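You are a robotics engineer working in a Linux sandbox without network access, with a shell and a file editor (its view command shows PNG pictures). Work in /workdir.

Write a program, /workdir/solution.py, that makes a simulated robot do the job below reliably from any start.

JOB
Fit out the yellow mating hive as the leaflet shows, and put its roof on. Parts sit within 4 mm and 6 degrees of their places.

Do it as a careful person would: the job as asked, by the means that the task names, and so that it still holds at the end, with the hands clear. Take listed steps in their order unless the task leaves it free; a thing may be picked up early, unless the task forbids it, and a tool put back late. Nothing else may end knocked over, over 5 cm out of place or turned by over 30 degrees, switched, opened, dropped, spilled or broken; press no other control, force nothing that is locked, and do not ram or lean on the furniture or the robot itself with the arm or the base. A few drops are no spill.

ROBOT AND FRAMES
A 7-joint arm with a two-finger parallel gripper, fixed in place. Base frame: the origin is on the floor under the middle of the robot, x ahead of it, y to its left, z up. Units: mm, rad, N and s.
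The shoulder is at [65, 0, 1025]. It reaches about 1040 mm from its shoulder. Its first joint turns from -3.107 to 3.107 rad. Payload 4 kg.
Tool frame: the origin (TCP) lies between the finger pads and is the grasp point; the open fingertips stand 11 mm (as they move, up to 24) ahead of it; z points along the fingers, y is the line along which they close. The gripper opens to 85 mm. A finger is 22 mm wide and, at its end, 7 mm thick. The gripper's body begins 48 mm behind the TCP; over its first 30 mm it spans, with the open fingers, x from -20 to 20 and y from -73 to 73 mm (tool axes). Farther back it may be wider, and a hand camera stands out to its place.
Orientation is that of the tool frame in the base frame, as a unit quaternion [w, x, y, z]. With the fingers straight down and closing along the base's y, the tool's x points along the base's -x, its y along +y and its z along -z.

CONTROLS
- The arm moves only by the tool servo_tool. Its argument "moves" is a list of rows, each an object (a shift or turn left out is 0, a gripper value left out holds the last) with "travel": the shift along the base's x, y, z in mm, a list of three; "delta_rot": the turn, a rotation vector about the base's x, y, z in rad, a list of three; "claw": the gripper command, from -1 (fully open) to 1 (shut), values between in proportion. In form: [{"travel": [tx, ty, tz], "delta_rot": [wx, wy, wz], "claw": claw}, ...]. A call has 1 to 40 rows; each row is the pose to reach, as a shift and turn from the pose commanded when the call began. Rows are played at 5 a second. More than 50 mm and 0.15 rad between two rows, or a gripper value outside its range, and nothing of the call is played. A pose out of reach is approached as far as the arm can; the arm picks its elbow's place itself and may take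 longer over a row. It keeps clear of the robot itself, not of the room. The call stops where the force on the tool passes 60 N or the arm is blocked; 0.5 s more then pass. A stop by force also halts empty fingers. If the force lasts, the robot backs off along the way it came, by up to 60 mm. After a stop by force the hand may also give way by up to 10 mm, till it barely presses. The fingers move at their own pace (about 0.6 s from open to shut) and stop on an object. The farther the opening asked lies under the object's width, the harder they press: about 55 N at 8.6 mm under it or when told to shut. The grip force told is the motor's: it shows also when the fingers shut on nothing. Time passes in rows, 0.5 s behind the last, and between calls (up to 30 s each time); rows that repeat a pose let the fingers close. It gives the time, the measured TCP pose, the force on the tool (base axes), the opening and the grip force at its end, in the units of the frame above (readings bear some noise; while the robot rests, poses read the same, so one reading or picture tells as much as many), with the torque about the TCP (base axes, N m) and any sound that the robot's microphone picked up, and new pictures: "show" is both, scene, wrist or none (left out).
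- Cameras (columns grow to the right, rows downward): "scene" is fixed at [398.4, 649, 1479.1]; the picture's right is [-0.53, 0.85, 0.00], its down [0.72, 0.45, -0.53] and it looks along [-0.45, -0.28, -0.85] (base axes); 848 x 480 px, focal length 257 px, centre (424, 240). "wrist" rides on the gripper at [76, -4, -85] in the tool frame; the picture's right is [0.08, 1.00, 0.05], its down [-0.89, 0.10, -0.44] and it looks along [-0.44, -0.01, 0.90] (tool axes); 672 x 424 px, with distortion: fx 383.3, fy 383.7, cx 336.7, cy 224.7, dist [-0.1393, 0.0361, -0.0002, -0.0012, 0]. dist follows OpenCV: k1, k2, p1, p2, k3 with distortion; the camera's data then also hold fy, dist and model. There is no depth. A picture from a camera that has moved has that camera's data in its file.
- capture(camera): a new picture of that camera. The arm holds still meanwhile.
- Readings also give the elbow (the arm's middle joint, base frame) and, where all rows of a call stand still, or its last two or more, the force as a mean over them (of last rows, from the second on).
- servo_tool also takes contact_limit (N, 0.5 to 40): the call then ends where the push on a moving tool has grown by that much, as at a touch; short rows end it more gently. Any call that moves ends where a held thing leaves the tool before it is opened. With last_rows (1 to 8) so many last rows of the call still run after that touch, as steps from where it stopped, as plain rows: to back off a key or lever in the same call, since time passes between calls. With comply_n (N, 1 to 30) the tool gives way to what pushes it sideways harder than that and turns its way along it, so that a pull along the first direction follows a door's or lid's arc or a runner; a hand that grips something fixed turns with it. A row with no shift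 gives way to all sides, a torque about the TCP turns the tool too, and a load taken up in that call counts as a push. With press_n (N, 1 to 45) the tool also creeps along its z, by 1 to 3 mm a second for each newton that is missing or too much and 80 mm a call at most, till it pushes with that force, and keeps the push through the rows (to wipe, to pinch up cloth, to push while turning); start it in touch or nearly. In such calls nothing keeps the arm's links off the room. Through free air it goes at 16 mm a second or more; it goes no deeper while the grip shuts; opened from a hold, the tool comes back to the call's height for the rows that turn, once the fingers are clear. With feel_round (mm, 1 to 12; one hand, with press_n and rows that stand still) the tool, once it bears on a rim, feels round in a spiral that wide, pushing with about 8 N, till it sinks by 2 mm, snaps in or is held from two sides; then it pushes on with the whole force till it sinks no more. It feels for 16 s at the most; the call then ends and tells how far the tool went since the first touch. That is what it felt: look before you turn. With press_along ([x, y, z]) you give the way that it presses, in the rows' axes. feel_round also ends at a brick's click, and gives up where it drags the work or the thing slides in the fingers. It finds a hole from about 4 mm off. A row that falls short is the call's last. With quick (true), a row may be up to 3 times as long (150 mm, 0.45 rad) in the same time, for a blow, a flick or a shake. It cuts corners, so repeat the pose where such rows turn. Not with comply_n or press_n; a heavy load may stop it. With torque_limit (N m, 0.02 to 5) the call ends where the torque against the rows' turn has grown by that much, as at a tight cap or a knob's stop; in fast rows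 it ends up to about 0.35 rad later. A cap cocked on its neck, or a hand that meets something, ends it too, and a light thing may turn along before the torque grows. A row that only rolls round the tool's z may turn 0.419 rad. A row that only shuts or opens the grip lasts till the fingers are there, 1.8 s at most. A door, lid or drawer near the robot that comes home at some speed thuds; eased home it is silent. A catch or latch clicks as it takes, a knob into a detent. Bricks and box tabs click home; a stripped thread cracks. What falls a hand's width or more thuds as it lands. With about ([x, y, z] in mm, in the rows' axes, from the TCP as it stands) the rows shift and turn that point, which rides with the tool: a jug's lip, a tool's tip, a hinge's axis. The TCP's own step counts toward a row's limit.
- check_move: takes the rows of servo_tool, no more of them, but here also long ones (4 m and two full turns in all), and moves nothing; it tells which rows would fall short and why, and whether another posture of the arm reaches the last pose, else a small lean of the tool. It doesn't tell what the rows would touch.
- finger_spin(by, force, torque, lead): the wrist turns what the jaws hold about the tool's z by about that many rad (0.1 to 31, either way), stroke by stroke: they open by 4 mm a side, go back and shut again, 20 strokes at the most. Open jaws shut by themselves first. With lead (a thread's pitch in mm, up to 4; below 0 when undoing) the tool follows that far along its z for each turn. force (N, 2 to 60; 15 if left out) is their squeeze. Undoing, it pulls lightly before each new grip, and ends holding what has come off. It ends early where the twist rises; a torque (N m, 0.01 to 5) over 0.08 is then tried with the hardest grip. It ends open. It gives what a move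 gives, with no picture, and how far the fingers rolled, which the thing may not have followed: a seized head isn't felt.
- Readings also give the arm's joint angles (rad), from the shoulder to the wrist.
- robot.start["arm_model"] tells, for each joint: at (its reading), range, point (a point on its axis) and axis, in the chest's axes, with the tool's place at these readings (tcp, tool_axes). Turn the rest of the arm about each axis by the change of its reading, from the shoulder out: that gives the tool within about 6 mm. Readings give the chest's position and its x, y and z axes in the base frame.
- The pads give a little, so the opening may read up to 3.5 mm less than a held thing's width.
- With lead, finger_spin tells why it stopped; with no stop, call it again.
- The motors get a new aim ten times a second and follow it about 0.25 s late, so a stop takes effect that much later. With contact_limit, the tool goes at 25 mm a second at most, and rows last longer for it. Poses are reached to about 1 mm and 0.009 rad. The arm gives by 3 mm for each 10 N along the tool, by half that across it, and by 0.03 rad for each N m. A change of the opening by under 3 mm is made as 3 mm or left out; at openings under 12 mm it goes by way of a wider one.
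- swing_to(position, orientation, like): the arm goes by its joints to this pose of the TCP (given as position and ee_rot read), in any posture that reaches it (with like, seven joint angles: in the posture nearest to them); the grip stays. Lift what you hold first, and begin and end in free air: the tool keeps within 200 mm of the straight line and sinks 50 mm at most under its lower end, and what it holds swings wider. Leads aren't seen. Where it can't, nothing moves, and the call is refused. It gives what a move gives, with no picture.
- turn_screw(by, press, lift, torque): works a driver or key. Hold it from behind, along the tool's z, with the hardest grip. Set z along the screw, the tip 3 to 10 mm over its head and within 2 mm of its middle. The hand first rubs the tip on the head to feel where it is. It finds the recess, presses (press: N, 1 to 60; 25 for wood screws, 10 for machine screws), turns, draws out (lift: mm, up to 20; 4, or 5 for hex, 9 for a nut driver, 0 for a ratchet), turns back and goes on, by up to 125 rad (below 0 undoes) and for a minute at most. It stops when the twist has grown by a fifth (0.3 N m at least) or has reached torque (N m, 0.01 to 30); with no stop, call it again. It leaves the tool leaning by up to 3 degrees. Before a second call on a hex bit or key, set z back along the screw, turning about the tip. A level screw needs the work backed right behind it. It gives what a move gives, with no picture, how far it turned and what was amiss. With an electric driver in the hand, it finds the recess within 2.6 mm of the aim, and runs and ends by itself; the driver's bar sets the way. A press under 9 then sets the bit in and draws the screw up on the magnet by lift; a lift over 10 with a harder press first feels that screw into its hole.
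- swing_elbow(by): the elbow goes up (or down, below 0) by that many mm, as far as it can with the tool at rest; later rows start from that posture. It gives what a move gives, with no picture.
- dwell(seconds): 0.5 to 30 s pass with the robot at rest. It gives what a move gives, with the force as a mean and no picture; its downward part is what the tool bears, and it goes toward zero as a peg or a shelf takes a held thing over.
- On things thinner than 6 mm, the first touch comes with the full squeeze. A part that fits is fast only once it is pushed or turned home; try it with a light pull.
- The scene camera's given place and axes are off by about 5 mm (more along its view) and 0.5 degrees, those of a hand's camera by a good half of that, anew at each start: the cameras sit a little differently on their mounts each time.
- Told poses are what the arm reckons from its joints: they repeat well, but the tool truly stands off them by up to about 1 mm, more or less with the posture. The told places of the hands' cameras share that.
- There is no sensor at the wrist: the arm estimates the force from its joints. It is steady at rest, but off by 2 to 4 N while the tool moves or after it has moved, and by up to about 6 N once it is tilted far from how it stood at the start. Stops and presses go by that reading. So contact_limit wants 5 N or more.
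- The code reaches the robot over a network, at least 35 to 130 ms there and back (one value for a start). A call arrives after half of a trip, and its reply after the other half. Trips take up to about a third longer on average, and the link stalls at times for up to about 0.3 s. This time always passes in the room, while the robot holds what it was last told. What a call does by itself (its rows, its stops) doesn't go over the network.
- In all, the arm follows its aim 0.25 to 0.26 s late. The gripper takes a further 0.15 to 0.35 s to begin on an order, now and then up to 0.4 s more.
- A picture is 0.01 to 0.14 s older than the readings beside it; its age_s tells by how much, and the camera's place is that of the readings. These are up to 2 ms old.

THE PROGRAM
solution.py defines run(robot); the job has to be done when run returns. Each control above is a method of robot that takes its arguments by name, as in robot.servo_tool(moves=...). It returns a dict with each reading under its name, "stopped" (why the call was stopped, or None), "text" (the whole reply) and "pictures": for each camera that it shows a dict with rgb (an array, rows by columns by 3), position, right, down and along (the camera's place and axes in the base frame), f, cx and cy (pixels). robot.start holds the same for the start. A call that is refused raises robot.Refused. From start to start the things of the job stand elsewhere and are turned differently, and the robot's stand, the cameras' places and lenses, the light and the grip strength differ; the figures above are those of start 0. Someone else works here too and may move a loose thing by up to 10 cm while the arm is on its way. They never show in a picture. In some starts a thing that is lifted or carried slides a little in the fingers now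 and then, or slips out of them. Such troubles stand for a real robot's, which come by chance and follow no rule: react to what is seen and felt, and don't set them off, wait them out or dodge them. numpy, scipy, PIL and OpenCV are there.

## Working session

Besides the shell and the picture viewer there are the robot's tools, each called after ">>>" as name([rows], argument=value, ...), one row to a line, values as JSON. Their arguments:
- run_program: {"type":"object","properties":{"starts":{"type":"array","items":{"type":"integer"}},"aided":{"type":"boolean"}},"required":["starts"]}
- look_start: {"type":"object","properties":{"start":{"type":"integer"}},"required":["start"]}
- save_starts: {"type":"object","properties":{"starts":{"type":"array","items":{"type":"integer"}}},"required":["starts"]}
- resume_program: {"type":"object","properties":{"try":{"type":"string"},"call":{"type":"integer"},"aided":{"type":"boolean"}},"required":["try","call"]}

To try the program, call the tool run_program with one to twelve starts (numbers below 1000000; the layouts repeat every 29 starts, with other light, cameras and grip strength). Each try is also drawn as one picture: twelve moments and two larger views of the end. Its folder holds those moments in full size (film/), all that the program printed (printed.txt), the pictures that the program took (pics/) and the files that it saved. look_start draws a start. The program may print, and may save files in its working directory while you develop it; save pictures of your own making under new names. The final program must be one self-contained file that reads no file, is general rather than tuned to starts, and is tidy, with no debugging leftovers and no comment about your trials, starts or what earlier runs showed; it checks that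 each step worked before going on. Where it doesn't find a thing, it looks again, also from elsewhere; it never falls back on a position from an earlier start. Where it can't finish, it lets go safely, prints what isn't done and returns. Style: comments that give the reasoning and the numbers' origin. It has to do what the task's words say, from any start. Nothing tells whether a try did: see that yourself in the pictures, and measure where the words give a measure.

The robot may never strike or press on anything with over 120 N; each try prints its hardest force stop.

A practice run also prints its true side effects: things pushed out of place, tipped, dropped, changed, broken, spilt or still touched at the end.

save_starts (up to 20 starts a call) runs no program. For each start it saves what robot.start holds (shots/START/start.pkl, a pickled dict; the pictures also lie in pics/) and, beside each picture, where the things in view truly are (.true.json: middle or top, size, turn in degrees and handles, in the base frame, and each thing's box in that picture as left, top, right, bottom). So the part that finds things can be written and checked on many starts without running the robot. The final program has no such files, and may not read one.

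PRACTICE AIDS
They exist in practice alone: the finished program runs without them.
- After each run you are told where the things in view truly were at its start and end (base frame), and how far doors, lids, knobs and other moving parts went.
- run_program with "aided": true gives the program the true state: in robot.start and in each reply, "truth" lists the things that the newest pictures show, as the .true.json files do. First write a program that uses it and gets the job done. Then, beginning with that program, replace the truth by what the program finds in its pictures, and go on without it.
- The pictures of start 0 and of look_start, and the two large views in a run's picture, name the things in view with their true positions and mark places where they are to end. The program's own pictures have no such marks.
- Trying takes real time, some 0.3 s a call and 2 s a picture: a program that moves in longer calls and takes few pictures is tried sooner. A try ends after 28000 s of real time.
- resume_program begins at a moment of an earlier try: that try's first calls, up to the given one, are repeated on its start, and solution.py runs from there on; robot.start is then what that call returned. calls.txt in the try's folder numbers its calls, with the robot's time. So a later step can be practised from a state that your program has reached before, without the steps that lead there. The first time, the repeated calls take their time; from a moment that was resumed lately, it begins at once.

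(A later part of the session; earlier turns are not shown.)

```bash
cd /workdir && cat src/d_scene.py src/e_arm.py
```

```text
# --------------------------------------------------------------------------- finding things

CELL, PLAN = 3.0, 1020      # a plan view's cell, and its half width: a little over the arm's reach
SURE = 0.33                 # the least support at which a fit is believed
FAINT = 0.2                 # the same where something else vouches for it, such as the colour


def on_table(shift, yaw):
    """The spread of a thing that stands on a level surface."""
    return shift, shift, 1, 0.003, 0.003, yaw


def enlarged(image, factor):
    return cv2.resize(np.float32(image), None, fx=factor, fy=factor)


def from_above(view, height, fineness=1):
    """A view's picture cast on a level plane, and a weight that favours steep sight."""
    ticks = np.arange(-PLAN, PLAN, 8 * CELL) + 3.5 * CELL
    points = np.dstack(np.meshgrid(ticks, ticks, height))
    seen = view.sees(points.reshape(-1, 3), view.hand).reshape(points.shape[:2])
    weight = enlarged(seen, 8) ** 4 * enlarged(unit(points - view.T[:3, 3])[..., 2] ** 6, 8)
    return logarithm(view.light(enlarged(view.project(points), 8 * fineness))), weight


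def table_height(views):
    """The height at which neighbouring views agree best on the texture."""
    def agreement(height):
        layers = [from_above(view, height) for view in views]
        signs = [np.sign(cv2.GaussianBlur(c[..., 1], (0, 0), 1.2) - cv2.GaussianBlur(c[..., 1], (0, 0), 4))
                 * (weight > 0.01) for c, weight in layers]
        products = np.multiply(signs[1:], signs[:-1])
        return products.sum() / (abs(products).sum() + 1)

    rough = max(np.arange(600, 900, 15), key=agreement)       # any bench that one stands at
    return float(max(rough + np.arange(-9, 10, 3), key=agreement))


def rectangles(views, size, height, tint, solid):
    """Places and yaws of level rectangles of a size at a height, the likeliest first. They are
    rated by the edges along their four sides, and by standing out in the tint (weights of red,
    green and blue). A solid one also has the tint rising inward across each side."""
    tinted = edges = total = 0
    for view in views:
        colours, weight = from_above(view, height, 2)
        gx, gy = cv2.Sobel(colours, -1, 1, 0) / 8, cv2.Sobel(colours, -1, 0, 1) / 8
        xx, yy, xy = (cv2.transform(g, np.ones((1, 3))) for g in (gx * gx, gy * gy, gx * gy))
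        # With doubled angles, edges add up whichever of their sides is the brighter.
        doubled = np.dstack([xx - yy, 2 * xy]) / (xx + yy + 0.12 ** 2)[..., None]
        edges += enlarged(doubled, 0.5) * weight[..., None]
        tinted += enlarged(colours, 0.5) @ np.float32(tint) * weight
        total += weight
    tinted = (tinted - total * tinted.sum() / total.sum()) / (total + 1e-4)
    layers = cv2.GaussianBlur(np.float32(np.dstack([edges / (total[..., None] + 0.003), tinted])), (0, 0), 1.3)
    a, b = (int(round(side / 2 / CELL)) for side in size)
    best, yaws = np.zeros((2, *total.shape), np.float32)
    for yaw in np.radians(np.arange(0, 180, 5, np.float32)):
        spin = cv2.getRotationMatrix2D((PLAN / CELL, PLAN / CELL), float(np.degrees(yaw)), 1)
        cos, sin, shade = cv2.split(cv2.warpAffine(layers, spin, best.shape))
        across = cos * np.cos(2 * yaw) + sin * np.sin(2 * yaw)
        score = 0
        for axis, half, side in ((1, a, (1, 2 * b + 1)), (0, b, (2 * a + 1, 1))):
            edge = cv2.blur(across if axis else -across, side)
            rise = cv2.blur(cv2.Sobel(shade, -1, axis, 1 - axis), side) * (0.5 if solid else 0)
            score += sum(np.roll(np.sqrt(np.maximum(edge + s * rise, 0)), s * half, axis) for s in SIDES)
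        contrast = cv2.blur(shade, (2 * a + 1, 2 * b + 1)) - cv2.blur(shade, (2 * a + 25, 2 * b + 25))
        score = cv2.warpAffine(score ** 2 * np.sqrt(0.003 + np.maximum(contrast, 0)), spin, best.shape,
                               flags=cv2.WARP_INVERSE_MAP | cv2.INTER_LINEAR)
        yaws[score > best], best = yaw, np.maximum(best, score)
    while best.max() > 0:
        cell = cv2.minMaxLoc(best)[3]
        yield np.array(cell) * CELL - PLAN, yaws[cell[::-1]]
        cv2.circle(best, cell, 6 + min(a, b) // 2, 0, -1)


def laid(kind, rotation):
    """The pose of a model that is turned so and rests at height 0, its middle over the origin."""
    corners = apply(turn(rotation), MODELS[kind].corners)
    return moved(turn(rotation), -(corners.min(0) + corners.max(0) * (1, 1, 0)) / (2, 2, 1))


# How a thing may rest: its pose under the middle of the rectangle that it shows from above, that
# rectangle's size and height, the thing's tint, and whether the rectangle is solid.
GREY, WOOD, RED, GREEN = (-0.6, 0, 1), (0.5, 0.5, 0), (1, -1, 0), (-1, 1.5, -0.5)
RESTS = {
    'roof': [(pose(), (244, 159), 35, (-1, 0.5, 0.5), True)],
    'crown board': [(pose(), (213, 128), 5, WOOD, True)],
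    'hive': [(pose(), (214, 129), 113, (0, 0, 0), False)],     # some benches are as yellow
    'frame': [(pose((0, 0, 21)), (22, 129), 109, WOOD, True)],
    'stand': [(pose(), (170, 139), 8, GREY, False), (pose(), (170, 127), 101, GREY, False)],
    'feeder': [(pose(), (56, 108), 70, GREY, False)],
    'excluder': [(pose((0, 0, SLOT_FLOOR)), (14, 112), 85, GREEN, True)],
    'block': [(pose(), (80, 210), 6, GREY, True)],
    'slide': [(laid('slide', 1.32 * X), (44, 82), 10, RED, True),      # on its knob
              (laid('slide', -np.pi / 2 * X), (44, 82), 10, RED, True)],
}
# Spreads of a part that rests where it is thought to, and of one that may be caught on something.
CLOSELY, ROUGHLY = np.array([(1.7, 1.7, 1.2, 0.025, 0.025, 0.02), (5, 5, 5, 0.09, 0.09, 0.06)])
ONE_WAY_ROUND = ('hive', 'block', 'slide')
STANDING = ('hive', 'roof', 'crown board', 'feeder', 'stand', 'block')


class Scene:
    """What is known of the bench and the things on it."""

    def __init__(self):
        self.things = []
        self.table = 800      # a cautious guess, until it is measured
        self.bench = self.places = None      # the bench as a box, and where things stood on it at first
        self.size = 0.96
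        self.mount_error = pose()      # from the hand camera's told pose to its true one
        self.random = np.random.default_rng(0)

    def all(self, kind):
        return [thing for thing in self.things if thing.kind == kind]

    @property
    def loose(self):
        return [thing for thing in self.things if thing.kind in MODELS and not thing.holder]

    def make(self, kind, T, found=True):
        return Thing(kind, MODELS[kind].scaled(self.size), T, found)

    def within(self, thing, place, yaw=0):
        """A pose given in the measures of a thing's model."""
        return thing.T @ standing(self.size * np.array(place), yaw)

    def guesses(self, kind, views):
        """Poses at which a thing may be: where it was, by what it holds, and by its looks."""
        for thing in self.things:
            if thing.kind == kind and not thing.found:
                yield thing.T
            for y in {('stand', 'frame'): [0], ('block', 'excluder'): span(42.5)}.get((kind, thing.kind), ()):
                place = self.within(thing, (0, y, 0))[:2, 3]
                yield standing((*place, self.table), yaw_of(thing.T) + (y > 0) * np.pi)
        for rest, size, height, tint, solid in RESTS[kind]:
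            found = rectangles(views, self.size * np.array(size), self.table + self.size * height, tint, solid)
            for place, yaw in itertools.islice(found, 6):
                for flip in (0, np.pi)[:1 + (kind in ONE_WAY_ROUND)]:
                    yield standing((*place, self.table), yaw + flip) @ pose(self.size * rest[:3, 3], rest[:3, :3])

    def sighting(self, thing, T, views, spread):
        """Fits a twin of a thing from a pose. Gives by how much its support passes what chance may
        give somewhere on the bench, and the twin."""
        others = [other for other in self.things if other.found and other.kind in MODELS and thing not in (other, other.holder)]
        twin = thing.at(T)
        if any(twin.gap(other) < -14 for other in others):
            return -1, twin
        rating = fit(twin, views, spread)
        if thing.kind not in STANDING or twin.T[2, 2] < 0.999:
            rating = fit(twin, views, 2 * CLOSELY)
        # A pose that is mostly hidden may owe its support to the edges of what hides it.
        points = apply(twin.T, twin.shape.points + twin.shape.out)
        shown, whole = (sum(view.sees(points, view.hand + [twin] + hiding).sum() for view in views) for hiding in (others, []))
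        if shown < 0.3 * whole or any(twin.gap(other) < -7 for other in others):
            return -1, twin
        return rating - (FAINT if thing.kind in HUES else 0.48) - 0.1 * (thing.kind == 'slide'), twin

    def confirm(self, views):
        """Follows loose things that have been nudged, and marks those that are gone from their places."""
        for thing in self.loose:
            if thing.found and sum(line.weight.sum() for line in outlines(views, thing)) > 20:
                margin, twin = self.sighting(thing, thing.T, views, on_table(7, 0.06))
                thing.found = margin > -0.1
                if thing.found:
                    self.shift(thing, twin.T)

    def find(self, kind, views):
        """Looks all over the bench for the things of a kind that are missing. One that shows nowhere
        keeps its pose."""
        missing = [thing for thing in self.all(kind) if not thing.found]
        spread = on_table(25, 0.3) if kind in ('excluder', 'block') else on_table(14, 0.15)
        rated = [self.sighting(missing[0], T, views, spread) for T in self.guesses(kind, views)] if missing else []
        for margin, twin in sorted(rated, key=lambda pair: -pair[0]):
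            if missing and margin > 0 and all(twin.gap(thing) > 0 for thing in self.all(kind) if thing.found):
                nearest = min(missing, key=lambda thing: np.linalg.norm(thing.middle - twin.middle))
                self.shift(nearest, twin.T)
                missing.remove(nearest)

    def update(self, views):
        self.confirm(views)
        for kind in RESTS:
            self.find(kind, views)

    def hunt(self, thing, views, hints):
        """Looks for a thing in any pose near the place where it is thought to be, and at the poses
        in hints. Gives how well the best pose accounts for the pictures, and that pose."""
        known = [other for other in self.things if other.found and other is not thing]
        around = np.append(thing.middle[:2], self.table)
        clues = [Clues(view, known, around) for view in views]
        best, edge_points = (0, thing.T), np.flatnonzero(thing.shape.convex)
        for T in [*hints, *likely_poses(thing.shape, clues, around, self.random)]:
            twin = thing.at(T)
            rating = [fit(twin, views, spread) for spread in (2 * ROUGHLY, ROUGHLY, CLOSELY)][-1]
            worth = rating * np.mean([clue.rate(thing.shape, edge_points, twin.T[None], 2.5) for clue in clues])
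            possible = twin.heights.min() > self.table - 4 and all(
                twin.gap(other) > -6 for other in known if other.kind in MODELS)
            if possible and rating > 0.45 and worth > max(best[0], 0.015):
                best = worth, self.top_up(twin, views) if thing.kind == 'excluder' else twin.T
        return best

    def top_up(self, plate, views):
        """The excluder's outline is the same either way up, but not its slots: they run from 12 to
        44 and from 50 to 81.5 mm. Gives the pose in which the ends that differ show as stripes."""
        stripes = 50 * plate.T[2, 2]      # a good view gives over 100; without one, it has hardly turned over
        for view, height in itertools.product(views, (13.7, 51.5)):
            x = 1.5 * np.sign(apply(inverse(plate.T), view.T[:3, 3])[0])
            points = apply(plate.T, self.size * np.array([(x, y, z) for z in (height, 97 - height) for y in range(-45, 45)]))
            seen = view.sees(points, view.hand + [thing for thing in self.things if thing.kind != plate.kind])
            shade = logarithm(view.light(view.project(points).reshape(2, -1, 2)))
            stripes += (1, -1) @ abs(shade[:, 2:] - shade[:, :-2]).sum(2) @ seen.reshape(2, -1).all(0)[1:-1]
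        return plate.T if stripes > 0 else plate.T @ turn(np.pi * X, plate.shape.middle)

    def begin(self, views):
        """Starts afresh from the roof, whose plain outline gives a first measure of everything."""
        def assume(table, size, mount_error, T):
            self.table, self.size, self.mount_error = table, size, mount_error
            self.things[:] = [self.make('roof', T)]
            for view in views:
                view.T = view.told @ mount_error
            return self.things[0]

        trials, first = [], (table_height(views), 0.96, pose())
        assume(*first, pose())
        for T in list(self.guesses('roof', views)):
            roof = assume(*first, T)
            fit(roof, views, on_table(14, 0.15))
            self.calibrate(views, (8, 8, 6, 4, 3))
            rating = support(outlines(views, roof)) * (abs(self.size - 0.96) < 0.12)
            trials.append((rating, self.table, self.size, self.mount_error, roof.T))
        assume(*max(trials, key=lambda trial: trial[0])[1:])

    def refit(self, thing, views, least=SURE):
        """Brings the pose of a thing up to date. Tells whether enough of it was in view for that."""
        before = thing.T
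        if thing.kind in STANDING and abs(before[2, 3] - self.table) < 4 and before[2, 2] > 0.999:
            T = standing((*before[:2, 3], self.table), yaw_of(before))
            trials = [(T, [on_table(4, 0.03)], 0), (T, [on_table(15, 0.1), on_table(3, 0.02)], 0.1)]
        else:
            trials = [(before, [CLOSELY], 0), (before, [on_table(6, 0.06), CLOSELY], 0.05),
                      (before, [ROUGHLY], 0.09), (moved(before, 6 * Z), [2 * ROUGHLY, CLOSELY], 0.13)]
        best_fit(thing, views, trials, pose(thing.middle))
        # Each view counts by itself, as the thing may have been moved between them.
        ratings = [shows(line.view, thing) for line in outlines(views, thing) if line.weight.sum() > 20]
        T, thing.T = thing.T, before
        if ratings:
            thing.found = min(ratings) > (FAINT if thing.kind in HUES else least)
            if not thing.found:
                raise Trouble(f'the {thing.kind} does not show where it was expected')
            self.shift(thing, T)
        return bool(ratings)

    def shift(self, thing, T):
        """Gives a thing the pose at which it has been found, along with the parts that were set in it."""
        for part in self.things:
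            if part.holder is thing:
                part.T = T @ inverse(thing.T) @ part.T
        thing.T, thing.found = T, True

    def find_leaflet(self, views):
        """The leaflet matters as an obstacle: a white board, 410 to 450 mm wide, that roughly faces
        the robot and leans back at 54 degrees. It is sought as the pose at which the pictures are
        bluer just inside its lower and side edges than just outside."""
        slope = np.array([0, 0.59, 0.81])
        pairs = self.size * np.array([[(x * X + 12 * slope, x * X - 14 * Y) for x in np.linspace(-185, 185, 7)]]
                         + [[(s * 203 * X + up * slope, s * 245 * X + up * slope) for up in range(20, 160, 20)]
                            for s in SIDES])
        random = np.random.default_rng(0)
        trials = random.uniform((550, 0, -0.5), (950, 1.5, 0.5), (30000, 3))
        for width in (25, 15, 8, 4):
            far, bearing, askew = trials.T[..., None]
            places, facings = far * np.exp(1j * bearing), np.exp(1j * (bearing + askew))
            flat = places + facings * (pairs.reshape(-1, 3) @ (-1j, 1, 0))
            points = np.dstack([flat.real, flat.imag, 0 * far + self.table + pairs[..., 2].ravel()])
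            contrast = count = 0
            for view in views:
                blue = logarithm(view.light(view.project(points))[..., 2]).reshape(-1, *pairs.shape[:3])
                seen = view.sees(points.reshape(-1, 3), []).reshape(blue.shape).all(3)
                contrast += (np.clip(blue @ (1, -1), -0.4, 0.4) * seen).sum(2)
                count += seen.sum(2)
            best = trials[np.argsort(-(contrast / (count + 4)).min(1))[:60]]
            trials = np.repeat(best, 40, 0) + width * random.normal(size=(2400, 3)) / (1, 700, 200)
        far, bearing, askew = np.median(best[:20], 0)
        steps = Shape([(span(245), (0.72 * z - 10, 215), (z, z + 29)) for z in range(0, 290, 29)])
        self.things.append(Thing('leaflet', steps, standing(far * level(bearing) + self.table * Z, bearing + askew - np.pi / 2)))

    def find_bench(self, views):
        """Finds the bench's front edge and its ends, as the lines beyond the things along most of
        which the colour changes."""
        self.places = [thing.middle for thing in self.loose if thing.found]
        corners = np.vstack([apply(thing.T, thing.shape.corners) for thing in self.loose if thing.found])
        layers = [from_above(view, self.table) for view in views]
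        colours = sum(c * w[..., None] for c, w in layers) / sum(w[..., None] + 1e-9 for _, w in layers)

        def edge(angle):
            outward, along = level(angle), level(angle + np.pi / 2)
            offsets = max(corners @ outward) + np.arange(-12, 330, CELL)
            stretch = np.sort(corners @ along)
            points = offsets[:, None, None] * outward + np.linspace(stretch[0] * along, stretch[-1] * along, 40)
            strips = cv2.remap(colours, np.float32((points[..., :2] + PLAN) / CELL), None, cv2.INTER_LINEAR)
            change = np.linalg.norm(np.median(strips[2:] - strips[:-2], axis=1), axis=1)
            first = np.argmax(change >= min(change.max(), 0.3))      # other furniture may lie beyond
            return change[first:first + 3].max(), offsets[first + 1 + change[first:first + 3].argmax()]

        angle = max(np.arange(0.75 * np.pi, 1.5 * np.pi, 0.003), key=edge)
        left, front, right = (edge(angle + quarter * np.pi / 2)[1] for quarter in (-1, 0, 1))
        box = (front - PLAN, front + 4), (-left, right), (-self.table, 0)      # the edge is known to 4 mm
        self.bench = Thing('bench', Shape([box]), standing(self.table * Z, angle))

    def align(self, view):
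        """Shifts a view onto the things as they are known, for as long as the mount is not."""
        lines = [line for thing in self.things if thing.kind in STANDING for line in outlines([view], thing)]
        if lines:
            frame = pose(np.vstack([line.project().points for line in lines]).mean(0))
            step = search(lines, frame, np.array([14, 14, 14, 0.015, 0.015, 0.02]))
            view.T = nudged(view.T, frame, -step)

    def calibrate(self, views, reaches):
        """Adjusts together the camera's mount, the bench's height, the kit's size and the places
        of the things that stand on the bench. Each view may be off a little by itself, too."""
        things = list({thing: 0 for view in views for thing in view.things if thing.kind in STANDING})
        first = 8 + 6 * len(views)
        spread = np.array([3] * 3 + [0.006] * 3 + [15, 0.04] + ([0.3] * 3 + [0.0007] * 3) * len(views)
                          + [10, 10, 0.1] * len(things))
        for thing in things:
            thing.T = standing((*thing.T[:2, 3], self.table), yaw_of(thing.T))
        for reach in reaches:
            gone = np.zeros(len(spread))
            gone[:6] = np.hstack(difference(pose(), self.mount_error))
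            blocks, matches = [], []
            for v, view in enumerate(views):
                own = slice(8 + 6 * v, 14 + 6 * v)
                gone[own] = np.hstack(difference(pose(), inverse(view.told @ self.mount_error) @ view.T))
                for t, thing in enumerate(things):
                    for line in outlines([view], thing) if thing in view.things else ():
                        matches.append(line.match(reach))
                        A = np.zeros((len(line.weight), len(spread)))
                        A[:, :6] = A[:, own] = -line.leverage(view.T)
                        A[:, 6] = line.gain[:, 2]
                        A[:, 7] = (line.gain * (line.points - thing.T[:3, 3])).sum(1) / self.size
                        A[:, first + 3 * t:first + 3 * t + 3] = line.leverage(thing.T)[:, (0, 1, 5)]
                        blocks.append(A)
            if not matches:
                return
            weight, offset = np.hstack(matches)
            step = robust_step(np.vstack(blocks), offset, weight, gone, spread, reach)
            self.mount_error = nudged(self.mount_error, self.mount_error, step[:6])
            self.table, self.size = self.table + step[6], self.size + step[7]
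            for view, own in zip(views, step[8:first].reshape(-1, 6)):
                view.T = nudged(view.T, view.T, step[:6] + own)
            for thing, (x, y, yaw) in zip(things, step[first:].reshape(-1, 3)):
                thing.T = thing.T @ standing((x, y, 0), yaw)
            for thing in {*things, *self.things}:
                thing.T = moved(thing.T, step[6] * Z)
                if thing.kind in MODELS:
                    thing.shape = MODELS[thing.kind].scaled(self.size)


# -------------------------------------------------------------------------------------- arm

class Trouble(Exception):
    """A step did not work; the message tells what was seen or felt."""


DOWNWARD = pose(axes=np.diag([1.0, -1, -1]))     # fingers down, the camera on the side of +x
MAST = np.array([-115, 174])      # the robot's own mast, from the shoulder
MAST_ROOM = 85                    # the radii of the mast and of a link, and a little air
ROBOT = Shape([(span(70), span(70), (-285, 70)), (span(35, MAST[0]), span(35, MAST[1]), (-285, 900)),
               ((-150, 105), (-135, 213), (-1025, -285))])      # the arm's foot, the mast, the pedestal


def bent(roll, bend):
    """The rotation of a pair of joints: about the link, then across it."""
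    c, s, C, S = np.cos(roll), np.sin(roll), np.cos(bend), np.sin(bend)
    return np.array([[c * C, -s, c * S], [s * C, c, s * S], [-S, 0, C]])


def pointing(direction, near):
    """Roll and bend that point a link, with the roll within a quarter turn of near."""
    roll, bend = np.arctan2(direction[1], direction[0]), np.arctan2(np.hypot(*direction[:2]), direction[2])
    return (roll, bend) if abs(wrap(roll - near)) < np.pi / 2 else (wrap(roll + np.pi), -bend)


def mast_room(elbows, wrist):
    """The air between the links and the mast, whose head is 50 mm wider, for each of the elbows."""
    along = np.linspace(0, 1, 12)[:, None, None]
    links = np.vstack([along * elbows, elbows + along * (wrist - elbows)])
    return (np.linalg.norm(links[..., :2] - MAST, axis=2) - np.clip(links[..., 2] - 330, 0, 50)).min(0) - MAST_ROOM


class Arm:
    """Moves the tool, and tells which poses are in reach with the elbow up."""

    def __init__(self, robot):
        self.robot = robot
        self.read(robot.start)
        self.aim = self.T
        model = robot.start['arm_model']
        chest = pose(robot.start['chest position'], np.array(robot.start['chest axes']).T)
        joints = apply(chest, model['point'])
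        self.shoulder = np.append(joints[0][:2], joints[1][2])
        self.upper = np.linalg.norm(joints[3] - joints[1])
        self.lower = np.linalg.norm(joints[5] - joints[3])
        self.hand = np.linalg.norm(apply(chest, model['tcp']) - joints[5])
        self.limits = np.array(model['range'])[:, 1]
        self.stretch = self.upper + self.lower - 8     # leaves the elbow bent by 0.3 rad

    def read(self, reply):
        self.reply = reply
        self.T = pose(reply['position'], Rotation.from_quat(np.roll(reply['ee_rot'], -1)).as_matrix())
        self.opening = reply['grip_width']
        self.angles = np.array(reply['joint angles'])

    def bearing(self, place):
        return np.arctan2(place[1] - self.shoulder[1], place[0] - self.shoulder[0])

    def wrist(self, T):
        return T[:3, 3] - self.hand * T[:3, 2] - self.shoulder

    def elbow(self, T):
        """The elbow, from the shoulder, as high as the mast allows; and the room left there."""
        wrist = self.wrist(T)
        far, ahead = min(np.linalg.norm(wrist), self.stretch), unit(wrist)
        part = (far ** 2 + self.upper ** 2 - self.lower ** 2) / (2 * far)
        right = unit(np.cross(ahead, Z)) * np.sqrt(max(self.upper ** 2 - part ** 2, 1))
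        swivel = np.arange(0, 0.95, 0.1)[:, None]
        elbows = part * ahead + np.cos(swivel) * np.cross(right, ahead) + np.sin(swivel) * right
        room = mast_room(elbows, wrist)
        best = np.minimum(room, 25).argmax()
        return elbows[best], room[best]

    def joints(self, T):
        wrist, elbow = self.wrist(T), self.elbow(T)[0]
        first = pointing(elbow, np.arctan2(wrist[1], wrist[0]))
        forearm = unit(wrist - elbow) @ bent(*first)
        second = np.arctan2(forearm[1], forearm[0]), np.arccos(forearm[2])
        R = bent(*first) @ bent(*second)
        third = pointing(T[:3, 2] @ R, 0)
        x = -T[:3, 0] @ R @ bent(*third)
        return np.array([*first, *second, *third, np.arctan2(x[1], x[0])]) * (1, 1, -1, 1, -1, 1, -1)

    def tool(self, q):
        upper = bent(q[0], q[1])
        lower = upper @ bent(-q[2], q[3])
        R = lower @ bent(-q[4], q[5]) @ bent(np.pi - q[6], 0)
        return pose(self.shoulder + self.upper * upper[:, 2] + self.lower * lower[:, 2] + self.hand * R[:, 2], R)

    def slack(self, T):
        """How far a pose is from the arm's nearest limit, in mm (0.01 rad count as 1 mm); below
        0 it is out of reach. A straight wrist counts as a limit, as the joints flip there."""
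        wrist = self.wrist(T)
        reach = min(self.stretch - np.linalg.norm(wrist), np.linalg.norm(wrist[:2]) - 170)
        if reach < 0:
            return reach
        q = self.joints(T)
        joints = (self.limits - abs(q) - (0.2, 0.2, 0.2, 0.08, 0.2, 0.05, 0.2)).min()
        return min(reach, 2 * self.elbow(T)[1], 100 * joints, 100 * (abs(q[5]) - 0.2))

    def drawn_in(self, T):
        """The pose, shifted level toward the shoulder or away from it as far as the arm's reach asks for."""
        for _ in range(30):
            wrist, spare = self.wrist(T), self.limits - self.joints(T)
            if np.linalg.norm(wrist) < self.stretch and min(spare[3], spare[5]) > 0.05:
                break
            T = moved(T, (-10 if spare[3] > 0.05 else 10) * unit(wrist * [1, 1, 0]))
        return T

    def swing(self, angles):
        """Goes to a posture with all joints turning evenly. Left to itself the arm lets its elbow
        drift sideways until it meets the mast; this way the posture is known at all times. Short
        stretches keep the tool as near the straight line as swing_to demands."""
        if mast_room(self.upper * bent(*self.angles[:2])[:, 2], self.wrist(self.T)) < 5:
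            self.line(turn(-0.13 * Z, self.shoulder) @ self.aim)      # close to the mast swing_to balks
        count = int(abs(angles - self.angles).max() / 1.3) + 1
        for q in np.linspace(self.angles, angles, count + 1)[1:]:
            T = self.tool(q)
            quaternion = np.roll(Rotation.from_matrix(T[:3, :3]).as_quat(), 1)
            with contextlib.suppress(self.robot.Refused):
                self.read(self.robot.swing_to(position=T[:3, 3].tolist(), orientation=quaternion.tolist(),
                                              like=q.tolist()))
                if self.arrived(T):
                    continue
            for between in np.linspace(self.angles, q, 5)[1:]:
                self.move(self.tool(between))

    def arrived(self, T):
        """Rows count from the last aim; after a stop or a shortfall, from where the tool got to."""
        shift, rotation = difference(self.T, T)
        done = not self.reply['stopped'] and np.linalg.norm(shift) < 6 and np.linalg.norm(rotation) < 0.05
        self.aim = T if done and 'out of reach' not in self.reply['text'] else self.T
        if 'left the tool' in self.reply['text']:
            raise Trouble('the part has slipped out of the fingers')
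        return done

    def play(self, poses, **options):
        rows = [{'travel': shift.tolist(), 'delta_rot': rotation.tolist()}
                for shift, rotation in (difference(self.aim, T) for T in poses)]
        self.read(self.robot.servo_tool(moves=rows, **options))
        return self.arrived(poses[-1])

    def line(self, T, pace=20, **options):
        """Goes straight to a pose, by at most pace mm a row. Tells whether it got there."""
        start = self.aim
        shift, rotation = difference(start, T)
        count = int(max(np.linalg.norm(shift) / pace, np.linalg.norm(rotation) / 0.1)) + 1
        for poses in np.array_split(waypoints(start, T, count), (count + 39) // 40):
            if not self.play(poses, **options):
                if "on the row's line" in self.reply['text']:
                    share = difference(start, self.T)[0] @ shift / max(shift @ shift, 1)
                    self.aim = moved(start, share * shift, share * rotation)
                return False
        return True

    def move(self, T, pace=20, **options):
        if not self.line(T, pace, **options):
            raise Trouble(self.reply['stopped'] or 'the arm fell short of its aim')

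    def grip(self, opening):
        self.read(self.robot.servo_tool(moves=[{'claw': float(np.clip(1 - 2 * opening / WIDEST, -1, 1))}]))
        self.arrived(self.aim)
```

```bash
cd /workdir && cat src/f_plan.py
```

```text
# --------------------------------------------------------------------------------- planning

BACK_OFF = 45       # the fingers come in and draw back along their axis by this much
HOVER = 25          # the air under a part where its free travel begins and ends
SPARE = (24, 16, 10, 6, 3.5)      # the fingers come in wider than a part by as much of this as there is room for
BRINK = 19          # a part that juts over the bench's edge keeps its middle this far inside
STRADDLE = 44       # the opening with which the fingertips drag a plate

# Where a part is taken from above: the closing axis, the width and top of what is gripped, how
# far down the fingers may reach, and the places along it.
HANDLES = {'excluder': (X, 3, 97, 26, (0, -15, 15, -30, 30)), 'feeder': (Y, 12, 92, 22, (0,)),
           'frame': (X, 22, 88, 11, (0, -15, 15, -30, 30)), 'crown board': (Y, 18, 19, 12.3, (0, -20, 20)),
           'roof': (Y, 22, 53, 16, (0, -20, 20))}

# A grip: the tool's pose in the part's frame, the width held, what speaks against it, and whether
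# the pads lie flat on the part; one that is not firm only serves to lay the part down elsewhere.
# A scoop is the pose by which the grip is tilted and shifted while the fingers go round the part.
Grip = namedtuple('Grip', 'T width cost firm scoop', defaults=(True, None))
# Where a part goes: the thing that takes it (or none) and its pose in that thing's frame (or the
# base's); the length of the way in; the height under which it is past every edge that could catch
# it; its play along its x and y; the height from which it has to sink in by itself; and the shift
# that frees it before it can be lifted.
Seat = namedtuple('Seat', 'holder T depth home play drop aside', defaults=(0, 6, (0, 0), 0, 0 * Z))
# The axes about which a part can be laid on its side.
TOPPLED = {'frame': (Y, -Y), 'feeder': (X, -X, Y, -Y)}


def grips_of(kind, size):
    def both_ways(axis, width, tip, lean, cost, skew=(0, 0, 0)):
        ahead = turn(lean * axis)[:3, :3] @ -Z
        place = tip - tip_ahead(size * width) * ahead
        return [Grip(turn(skew, tip) @ pose(place, np.column_stack([np.cross(s * axis, ahead), s * axis, ahead])),
                     size * width, cost + 100 * np.linalg.norm(skew), not any(skew)) for s in SIDES]

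    grips = []
    if kind == 'slide':
        # By the knob, with the pads 1.5 mm off the plate: only this grip clears the hive.
        for lean in np.radians((-22, -15, -10, -5, 0, 10, 20, 30, 40, 50, 60, 75, 90, 110, 130)):
            off = 1.5 * size + 1.5 + PAD * abs(np.cos(lean)) + 19 * max(-lean, 0)
            grips += both_ways(X, 16, size * (75 - 7 * np.cos(lean)) * Z - off * Y, lean,
                               max(10 * (lean - 0.2), 60 * (0.2 - lean)))
        # By its edges from behind, when it lies on the knob; in a far or tight spot also askew.
        # Tilted sideways, the higher finger has to come first, or the plate tips away under it.
        for lean in -np.radians(np.arange(15, 130, 10)):
            ahead = turn(lean * X)[:3, :3] @ -Z
            for height in (70, 54, 38):
                grips += both_ways(X, 44, size * height * Z + (height / 10 + 1) * ahead, lean, (70 - height) / 2)
            for s in SIDES if lean < -1 else ():
                grips += both_ways(X, 51, size * (76 * Z + 9.7 * ahead) - 3 * s * X, lean, 20, 0.2 * s * Z)
                for height in (70, 60, 50):
                    grips += both_ways(X, 51, size * height * Z + 6 * ahead, lean, (70 - height) / 2, 0.25 * s * Y)
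        return grips
    axis, width, top, depth, places = HANDLES[kind]
    for lean, place in itertools.product(np.radians(np.arange(-42, 43, 7)), places):
        sunk = size * depth - PAD * abs(np.sin(lean))
        tip = (size * top - sunk) * Z + (place + np.tan(lean) * sunk / 2) * np.cross(Z, axis)
        grips += both_ways(axis, width, tip, lean, 60 * abs(lean) + abs(place))
    return grips


def scoops_of(part):
    """Grips on the excluder as it juts over the bench's edge, for where a level hand would meet
    the mast. The hand points downward; its lower pad passes 2.5 mm under the plate and tips it up."""
    half, _, top = part.shape.hi[0]
    tilts = (-0.7, -0.35, 0.35, 0.7) if part.kind == 'excluder' else ()
    for tilt, place, yaw in itertools.product(tilts, (0, -30, 30), (-np.pi / 2, np.pi / 2)):
        T = standing((0, place, top - 16 + tip_ahead(0)), yaw) @ DOWNWARD
        scoop = turn(tilt * Y, top * Z) @ pose(np.sign(tilt) * (SPARE[0] / 2 - 2.5) * X)
        yield Grip(T, 2 * half, 60 + 40 * abs(tilt) + abs(place) / 2, scoop=scoop)


def entered(part, seat, grip):
    """The seat of a part as a grip meets it. A scoop meets it as if its far edge were sunk into
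    the bench, and then shifts until that edge is where it really lies."""
    if grip.scoop is None:
        return seat
    sunk = part.at(seat.T @ grip.scoop)
    far_edge = part.shape.corners[sunk.heights.argmin()]
    return seat._replace(T=sunk.T, aside=apply(seat.T, far_edge) - apply(sunk.T, far_edge))


def seat_pose(seat):
    return seat.holder.T @ seat.T if seat.holder else seat.T


def misfit(part, seats):
    """How far a part is from the nearest of its seats, as a share of the 4 mm and 6 degrees that
    are allowed. The heights of all its corners count too, as they tell of an edge that is caught."""
    def share(seated):
        angle = np.linalg.norm(difference(seated.T, part.T)[1])
        return max(np.linalg.norm(part.middle - seated.middle) / 4, np.degrees(angle) / 6,
                   abs(part.heights - seated.heights).max() / 4.5)

    return min(share(part.at(seat_pose(seat))) for seat in seats)


class Planner:
    """Chooses grips, viewpoints and routes that are in reach and touch nothing."""

    def __init__(self, arm, scene, mount):
        self.arm, self.scene, self.mount = arm, scene, mount
        self.held = self.grip = None      # the part in the fingers, and how they hold it
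        self.tried = []                   # the grips that have been used, each with its part
        self.tallest = RIM                # the height that is kept clear of, whatever has been seen

    def hand(self, T, opening, pads=True):
        return Thing('hand', hand_shape(round(opening, 1), tuple(self.mount[:3, 3]), pads), T)

    def room(self, body, part):
        """The least distance from a body to any thing other than the part."""
        return min(body.gap(thing) for thing in self.scene.things if thing is not part)

    def opening(self, part, T, width):
        """How wide the fingers can stand round a part, and the room that is left then."""
        for extra in SPARE:
            room = self.room(self.hand(T, width + extra), part)
            if room > extra / 4:
                break
        return width + extra, room + extra / 2

    def merit(self, part, seat, grip):
        """How well a grip suits a part in a seat and on its way out; -inf if not at all."""
        tool = pose(seat.drop * Z) @ seat_pose(seat) @ grip.T
        if tool[2, 2] > 0.1 or seat.aside[2] < 0 or seat.holder and not grip.firm:
            return -np.inf
        poses = moved(tool, seat.aside + (seat.depth - seat.drop + HOVER) * Z), tool @ pose(-BACK_OFF * Z), tool
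        slack, air = 40, self.hand(tool, grip.width).gap(self.scene.bench)
        for T in poses:
            if air < 1 or (slack := min(slack, self.arm.slack(T))) < 0:
                return -np.inf
        body = min(self.room(self.hand(T, grip.width + 12, pads=False), part) for T in poses)
        # A skewed grip is the last resort, and may use up the margin that the hand's boxes have.
        if body < (1 if grip.firm else -5) or np.ptp([self.arm.joints(T) for T in poses], axis=0).max() > 1.4:
            return -np.inf
        fingers, seated = min(self.opening(part, tool, grip.width)[1], air), part.at(tool @ inverse(grip.T))
        # Drawn back, the hand has to get past the part on its way down or up.
        if fingers < 1 or any(self.hand(moved(poses[1], up * Z), grip.width + 12).gap(seated) < 3 for up in (14, 30)):
            return -np.inf
        # At the end of its reach the arm cannot lift straight up, so the part may brush past something.
        top = moved(tool, seat.aside + (self.ceiling(part) + 15 - seated.heights.min()) * Z)
        drawn = self.arm.drawn_in(top)
        if drawn is not top and any(self.room(part.at(T @ inverse(grip.T)), part) < -2
                                    for T in np.linspace(poses[0], drawn, 6)):
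            return -np.inf
        return 8 * np.sqrt(slack) + 3 * min(body, 12) + 4 * min(fingers, 10) - 30 * (1 + tool[2, 2]) - grip.cost

    def hindrance(self, part, aside=0 * Z):
        """How deep a part would cut into other things if it were shifted aside and then lifted."""
        way = np.vstack([np.linspace(0 * Z, aside, 12), aside + np.arange(4, 130, 4)[:, None] * Z])
        near = [thing for thing in self.scene.things if thing is not part and thing.found and part.gap(thing) < 110]
        gaps = np.reshape([part.at(pose(shift) @ part.T).gap(thing) for shift in way for thing in near], (len(way), -1))
        return (np.minimum(gaps[0], 0) - gaps).max(initial=0)

    def present_seat(self, part):
        """Where a part is now. One that has fallen under something has to come out sideways. It
        is out when it has 12 mm of air to everything."""
        aside = 0 * Z
        if self.hindrance(part) > 3:
            aside = min([aside] + [length * unit(level(azimuth) + slope * Z) for length, azimuth, slope in
                                   itertools.product((12, 25, 50, 90), np.arange(12) * np.pi / 6, (0.05, 0.6, 2))],
                        key=lambda aside: self.hindrance(part, aside) + 0.02 * np.linalg.norm(aside))
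        others = [thing for thing in self.scene.things if thing is not part and thing.found]
        for depth in range(0, 130, 5):
            raised = part.at(moved(part.T, aside + (depth + HOVER - 8) * Z))
            if all(raised.gap(other) > 12 for other in others):
                break
        return Seat(None, part.T, depth, 10, (1, 1), 0, aside)

    def makeshift_grips(self, part):
        """Grips from all round on every bar and wall of a part, for when it has fallen. The fingers
        go as deep as adds to their hold and as the rest of the part lets them."""
        pad = np.array(list(itertools.product(np.arange(1 - PAD, PAD, 2), [0], np.arange(-1, -20, -2))))
        for (lo, hi), a in itertools.product(zip(part.shape.lo, part.shape.hi), range(3)):
            (axis, u, v), width = np.roll(np.eye(3), -a, axis=0), hi[a] - lo[a]
            for lean, place, s in itertools.product(np.arange(24) * np.pi / 12, (-0.33, 0, 0.33), SIDES):
                ahead = np.cos(lean) * u + np.sin(lean) * v + 1e-9
                centre = (lo + hi) / 2 + place * (hi - lo) * np.cross(axis, ahead)
                entry = pose(centre + ahead * np.minimum((lo - centre) / ahead, (hi - centre) / ahead).max(),
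                             np.column_stack([np.cross(s * axis, ahead), s * axis, ahead]))
                grip, held = None, 35      # in square mm: a corner of the pad will do for these light parts
                for depth in (-3, 0, 3, 6, 9, 14, 20) if 2.5 < width < WIDEST - 15 else ():
                    T, spots = entry @ pose((depth - tip_ahead(width)) * Z), apply(entry, pad + depth * Z)
                    area = 4 * ((lo < spots) & (spots < hi)).all(1).sum()
                    if self.hand(T, width + 10).gap(part.at(pose())) < 0.3:
                        break
                    if area > 1.15 * held:
                        lever = np.linalg.norm(entry[:3, 3] - part.shape.middle)
                        grip, held = Grip(T, width, 30 + (300 + 3 * lever) / np.sqrt(area)), area
                if grip:
                    yield grip

    def choose(self, part, stages):
        """The grip and the seat for a part's next move. The first of the stages lists the seats
        in which it is to end. Where no one grip suits both ends of the way, it goes by a seat of
        the next stage, and so on, and is taken anew there. A grip that the part has had counts less."""
        @functools.lru_cache(None)
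        def carried(stage, g):
            """The best merit of the way on with a grip, and the seat to which it leads first."""
            merits = [self.merit(part, seat, grips[g]) for seat in stages[stage]]
            return max((merit + resting(stage, s) if stage and merit > -np.inf else merit, s)
                       for s, merit in enumerate(merits))

        @functools.lru_cache(None)
        def resting(stage, s):
            onward = [carried(stage - 1, g)[0] for g in range(len(grips))]
            return max(merit + self.merit(part, stages[stage][s], grip) if merit > -np.inf else merit
                       for merit, grip in zip(onward, grips))

        spare = [grip.T for thing, grip in self.tried if thing is part]
        here, stages, grips = self.present_seat(part), list(filter(None, stages)), []
        for more in grips_of(part.kind, self.scene.size), self.makeshift_grips(part), scoops_of(part):
            grips += more
            resting.cache_clear()
            taking = [self.merit(part, entered(part, here, grip), grip) - 25 * sum(np.allclose(grip.T, T) for T in spare)
                      for grip in grips]
            for stage, seats in enumerate(stages):
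                merit, g = max((merit + carried(stage, g)[0] if merit > -np.inf else merit, g)
                               for g, merit in enumerate(taking))
                if merit > -np.inf:
                    return grips[g], seats[carried(stage, g)[1]]
        return None, None

    def bodies(self, T):
        """The hand at a pose, with what it holds."""
        hand = self.hand(T, round(self.arm.opening))
        return [hand, self.held.at(T @ inverse(self.grip.T))] if self.held else [hand]

    def ceiling(self, part):
        """The top of the tallest loose thing other than the part. Above that height the way stays
        free even if someone moves a thing."""
        tops = [thing.heights.max() for thing in self.scene.things if thing.kind in MODELS and thing is not part]
        return max([self.scene.table + self.tallest] + tops)

    def headroom(self, T):
        return min(body.heights.min() for body in self.bodies(T)) - self.ceiling(self.held)

    def aloft(self, T):
        fixed = [thing for thing in self.scene.things if thing.kind not in MODELS]
        return self.headroom(T) > 8 and all(body.gap(thing) > 0 for body in self.bodies(T) for thing in fixed)

    def above(self, T, air=15):
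        return self.arm.drawn_in(moved(T, max(air - self.headroom(T), 0) * Z))

    def route(self, goal):
        """Postures that lead to a pose aloft, if need be by a detour upward and inward."""
        arm = self.arm
        for rise, inward in ((0, 0), (40, 0), (80, 40), (130, 80), (130, 0), (190, 140), (190, 0), (280, 0)):
            detour = [self.above(moved(T, -inward * level(arm.bearing(T[:3, 3]))), 15 + rise) for T in (arm.T, goal)]
            stops = [arm.angles] + [arm.joints(T) for T in detour if rise and arm.slack(T) > -10] + [arm.joints(goal)]
            if all(self.aloft(arm.tool(q)) for a, b in zip(stops, stops[1:]) for q in np.linspace(a, b, 20)[1:]):
                return stops[1:]
        raise Trouble('the arm has no free way there')

    def sighting(self, eye, direction, spin):
        """The tool's pose with the camera at eye. The direction shows a little above the
        picture's middle, clear of the fingers."""
        gaze = self.mount[:3, :3] @ unit(np.array([0, -0.13, 1]))
        T = turn(swing(-Z, direction)) @ turn(spin * Z) @ DOWNWARD @ turn(swing(gaze, Z))
        return moved(T, eye - T[:3, :3] @ self.mount[:3, 3])

    def viewpoint(self, thing, wanted):
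        """A pose aloft that shows a thing, as nearly as may be from the wanted side."""
        others = [other for other in self.scene.things if other is not thing]
        points = apply(thing.T, thing.shape.points[::7] + thing.shape.out[::7])
        rated = []
        for pitch, azimuth in itertools.product((0.15, 0.45, 0.75), np.arange(12) * np.pi / 6):
            side = np.cos(pitch) * Z + np.sin(pitch) * level(azimuth)
            # The camera is 110 mm behind the fingertips, and these stay above everything.
            distance = max(150 + thing.shape.radius, (self.ceiling(None) + 150 - thing.middle[2]) / side[2])
            eye = thing.middle + distance * side
            hidden = np.any([other.hides(eye, points) for other in others], axis=0).mean()
            for spin in np.arange(8) * np.pi / 4:
                T = self.sighting(eye, -side, spin)
                if self.arm.slack(T) > 0:
                    way = abs(self.arm.joints(T) - self.arm.angles).max()
                    rated.append((unit(wanted) @ side - 0.5 * hidden - 0.03 * way - 0.2 * T[2, 2], T))
        for _, T in sorted(rated, key=lambda pair: -pair[0]):
            if self.aloft(moved(T, -7 * Z)):
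                return T
        raise Trouble(f'no viewpoint of the {thing.kind} is in reach')

    def lookouts(self, T, thing, view):
        """Poses on both sides of T from which a thing shows best past the part in the hand."""
        view, points = copy.copy(view), apply(thing.T, thing.shape.points[::5])

        def shown(T):
            view.T = T @ self.mount
            return view.sees(points, self.bodies(T)).mean()

        for s in SIDES:
            poses = [self.above(moved(T, (T[:3, :3] @ (x, s * y, 0)) * (1, 1, 0)), air)
                     for x, y, air in itertools.product((0, -70, 70), (140, 190, 240), (30, 90))]
            poses = [T for T in poses if self.arm.slack(T) > -5 and self.aloft(T)]
            if poses:
                yield max(poses, key=shown)

    def clearings(self, part):
        """Seats on the bare bench for a part, in each way that it can rest there and be taken up again."""
        places = [(a + b) / 2 for a, b in itertools.combinations_with_replacement(self.scene.places, 2)]
        rests = [rest for rest, *_ in RESTS[part.kind]] + [turn(np.pi / 2 * axis) for axis in TOPPLED.get(part.kind, ())]

        def laid_at(place, yaw=0, rest=rests[0]):
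            twin = part.at(turn(yaw * Z) @ rest)
            return moved(twin.T, np.append((place - twin.middle)[:2], self.scene.table - twin.heights.min()))

        def freedom(place):
            far = np.linalg.norm((place - self.arm.shoulder)[:2])     # the hand can lean most at mid reach
            return min(self.room(part.at(laid_at(place)), part), 90) - 0.2 * abs(far - 620)

        chosen = []
        for place in sorted(places, key=freedom, reverse=True):
            if len(chosen) < 5 and all(np.linalg.norm(place - other) > 90 for other in chosen):
                chosen.append(place)
        poses = [laid_at(*way) for way in itertools.product(chosen, np.arange(12) * np.pi / 6, rests)]
        return [Seat(None, T) for T in poses if self.room(part.at(T), part) > 15]


class Haul:
    """Plans how the fingertips drag a fallen plate to the bench's front edge, where it can be taken
    by its faces. A cell counts steps inward from the edge, along it, and about the vertical."""
    STEP, TURNS = 18, 24
    # How far off the plate's middle the hand may touch it, how it may lean, and how it may be turned.
    TOUCHES = list(itertools.product((0, -28, 28), sorted(np.arange(-6, 7) * 0.15, key=abs), range(TURNS)))

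    def __init__(self, plan, part, seats):
        self.plan, self.part, self.bench = plan, part, plan.scene.bench
        self.grips = [grip for grip in [*scoops_of(part), *plan.makeshift_grips(part)]
                      if any(plan.merit(part, seat, grip) > -np.inf for seat in seats)]
        self.tilt = swing(Z, part.T[:3, 0] * np.sign(part.T[2, 0]))
        self.flat = moved(turn(-self.tilt, part.middle) @ part.T, (plan.scene.table + 1.5 - part.middle[2]) * Z)
        self.start = (self.bench.shape.hi[0, 0] - BRINK - apply(inverse(self.bench.T), part.middle)[0]) / self.STEP, 0, 0
        self.footprint = Shape([np.transpose([part.shape.lo[0] - 40 * X, part.shape.hi[0] + 40 * X])])
        self.touch, self.crowding = functools.lru_cache(None)(self.touch), functools.lru_cache(None)(self.crowding)
        self.way = self.cheapest_way()

    def dragged(self, i, j, k):
        shift = self.bench.T[:3, :2] @ (self.start[0] - i, j) * self.STEP
        return pose(shift) @ turn(2 * np.pi * k / self.TURNS * Z, self.part.middle)

    def touch(self, off, lean, *cell):
        """The tool's pose with the fingertips on the plate in a cell, if that is free and in reach.
        At the edge, a touch off the middle might tip the plate over."""
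        plan = self.plan
        T = (self.dragged(*cell) @ pose(self.part.middle + off * X) @ DOWNWARD @ turn(lean * Y)
             @ pose((PAD * np.sign(lean), 0, -tip_ahead(STRADDLE))))
        free = (cell[0] >= 2 or not off) and all(
            plan.arm.slack(U) > 0 and plan.room(plan.hand(U, STRADDLE), self.part) > 1 for U in (T, moved(T, 70 * Z)))
        return T if free else None

    def stretches(self, way):
        """For each touch, the tool's poses along a way for as far as it serves."""
        for off, lean, spin in self.TOUCHES:
            poses = (self.touch(off, lean, i, j, (k + spin) % self.TURNS) for i, j, k in way)
            yield list(itertools.takewhile(lambda T: T is not None, poses))

    def gaps(self, cell, things):
        """The air that the plate has in a cell: to the things, and to the bench's two ends."""
        plate = Thing(self.part.kind, self.footprint, self.dragged(*cell) @ self.flat)
        along = apply(inverse(self.bench.T) @ plate.T, plate.shape.corners)[:, 1]
        return np.array([*map(plate.gap, things), along.min() - self.bench.shape.lo[0, 1],
                         self.bench.shape.hi[0, 1] - along.max()])

    def crowding(self, *cell):
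        """By how much the plate lacks 10 mm of air. The slide counts little, as it can be set aside."""
        things = [thing for thing in self.plan.scene.things if thing is not self.part]
        return np.clip(10 - self.gaps(cell, things), 0, [4 if thing.kind == 'slide' else 99 for thing in things] + [99, 99])

    def sweeps(self, thing):
        return any(self.gaps(cell, [thing])[0] < 8 for cell in self.way[2:])

    def offered(self, *cell):
        """Whether the plate can go from a cell into its seat."""
        plate = self.part.at(self.dragged(*cell) @ self.flat)
        seat = Seat(None, plate.T, RIM * (self.plan.room(plate, self.part) < 16))
        return plate.T[:3, 2] @ self.bench.T[:3, 0] > 0.2 and any(
            self.plan.merit(self.part, entered(self.part, seat, grip), grip) > -np.inf for grip in self.grips)

    def cheapest_way(self):
        """Brushing past a thing is dear, and is allowed only if that shifts it by 18 mm at most.
        At the end the plate has to be in reach even if it arrives a little short and askew."""
        queue, done = [(0, [self.start], np.inf)], set()
        while queue:
            cost, way, allowed = heapq.heappop(queue)
            i, j, k = way[-1]
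            if i < 0 < len(way) - 1 or way[-1] in done:
                continue
            crowding = self.crowding(i, j, k % (self.TURNS // 2))
            if any(crowding > allowed) or all(len(poses) < len(way[-2:]) for poses in self.stretches(way[:-3:-1])):
                continue
            if i == 0 and crowding.max() < 5 and self.offered(0.2, j, k - 0.4) and self.offered(0.2, j, k + 0.4):
                return way
            done.add(way[-1])
            for move in itertools.product((-1, 0, 1), repeat=3):
                cell = round(i) + move[0], j + move[1], (k + move[2]) % self.TURNS
                onward = np.linalg.norm(move) * (1 + crowding @ crowding / 8) + move[0]      # the last term steers toward the edge
                heapq.heappush(queue, (cost + onward, way + [cell], np.maximum(crowding + 1, 28)))
        raise Trouble(f'the {self.part.kind} can be neither gripped nor dragged to the edge of the bench')

    def next_leg(self):
        """The tool's poses for as far as one touch serves. A plate that is propped up will slide
        under the fingers, so it goes only a short way, and not to the edge."""
        way = self.way[:13]
        if np.linalg.norm(self.tilt) > 0.15:
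            way = [cell for cell in way[:6] if cell[0] >= min(self.start[0] - 1, 3)]
        return max(self.stretches(way), key=len)
```

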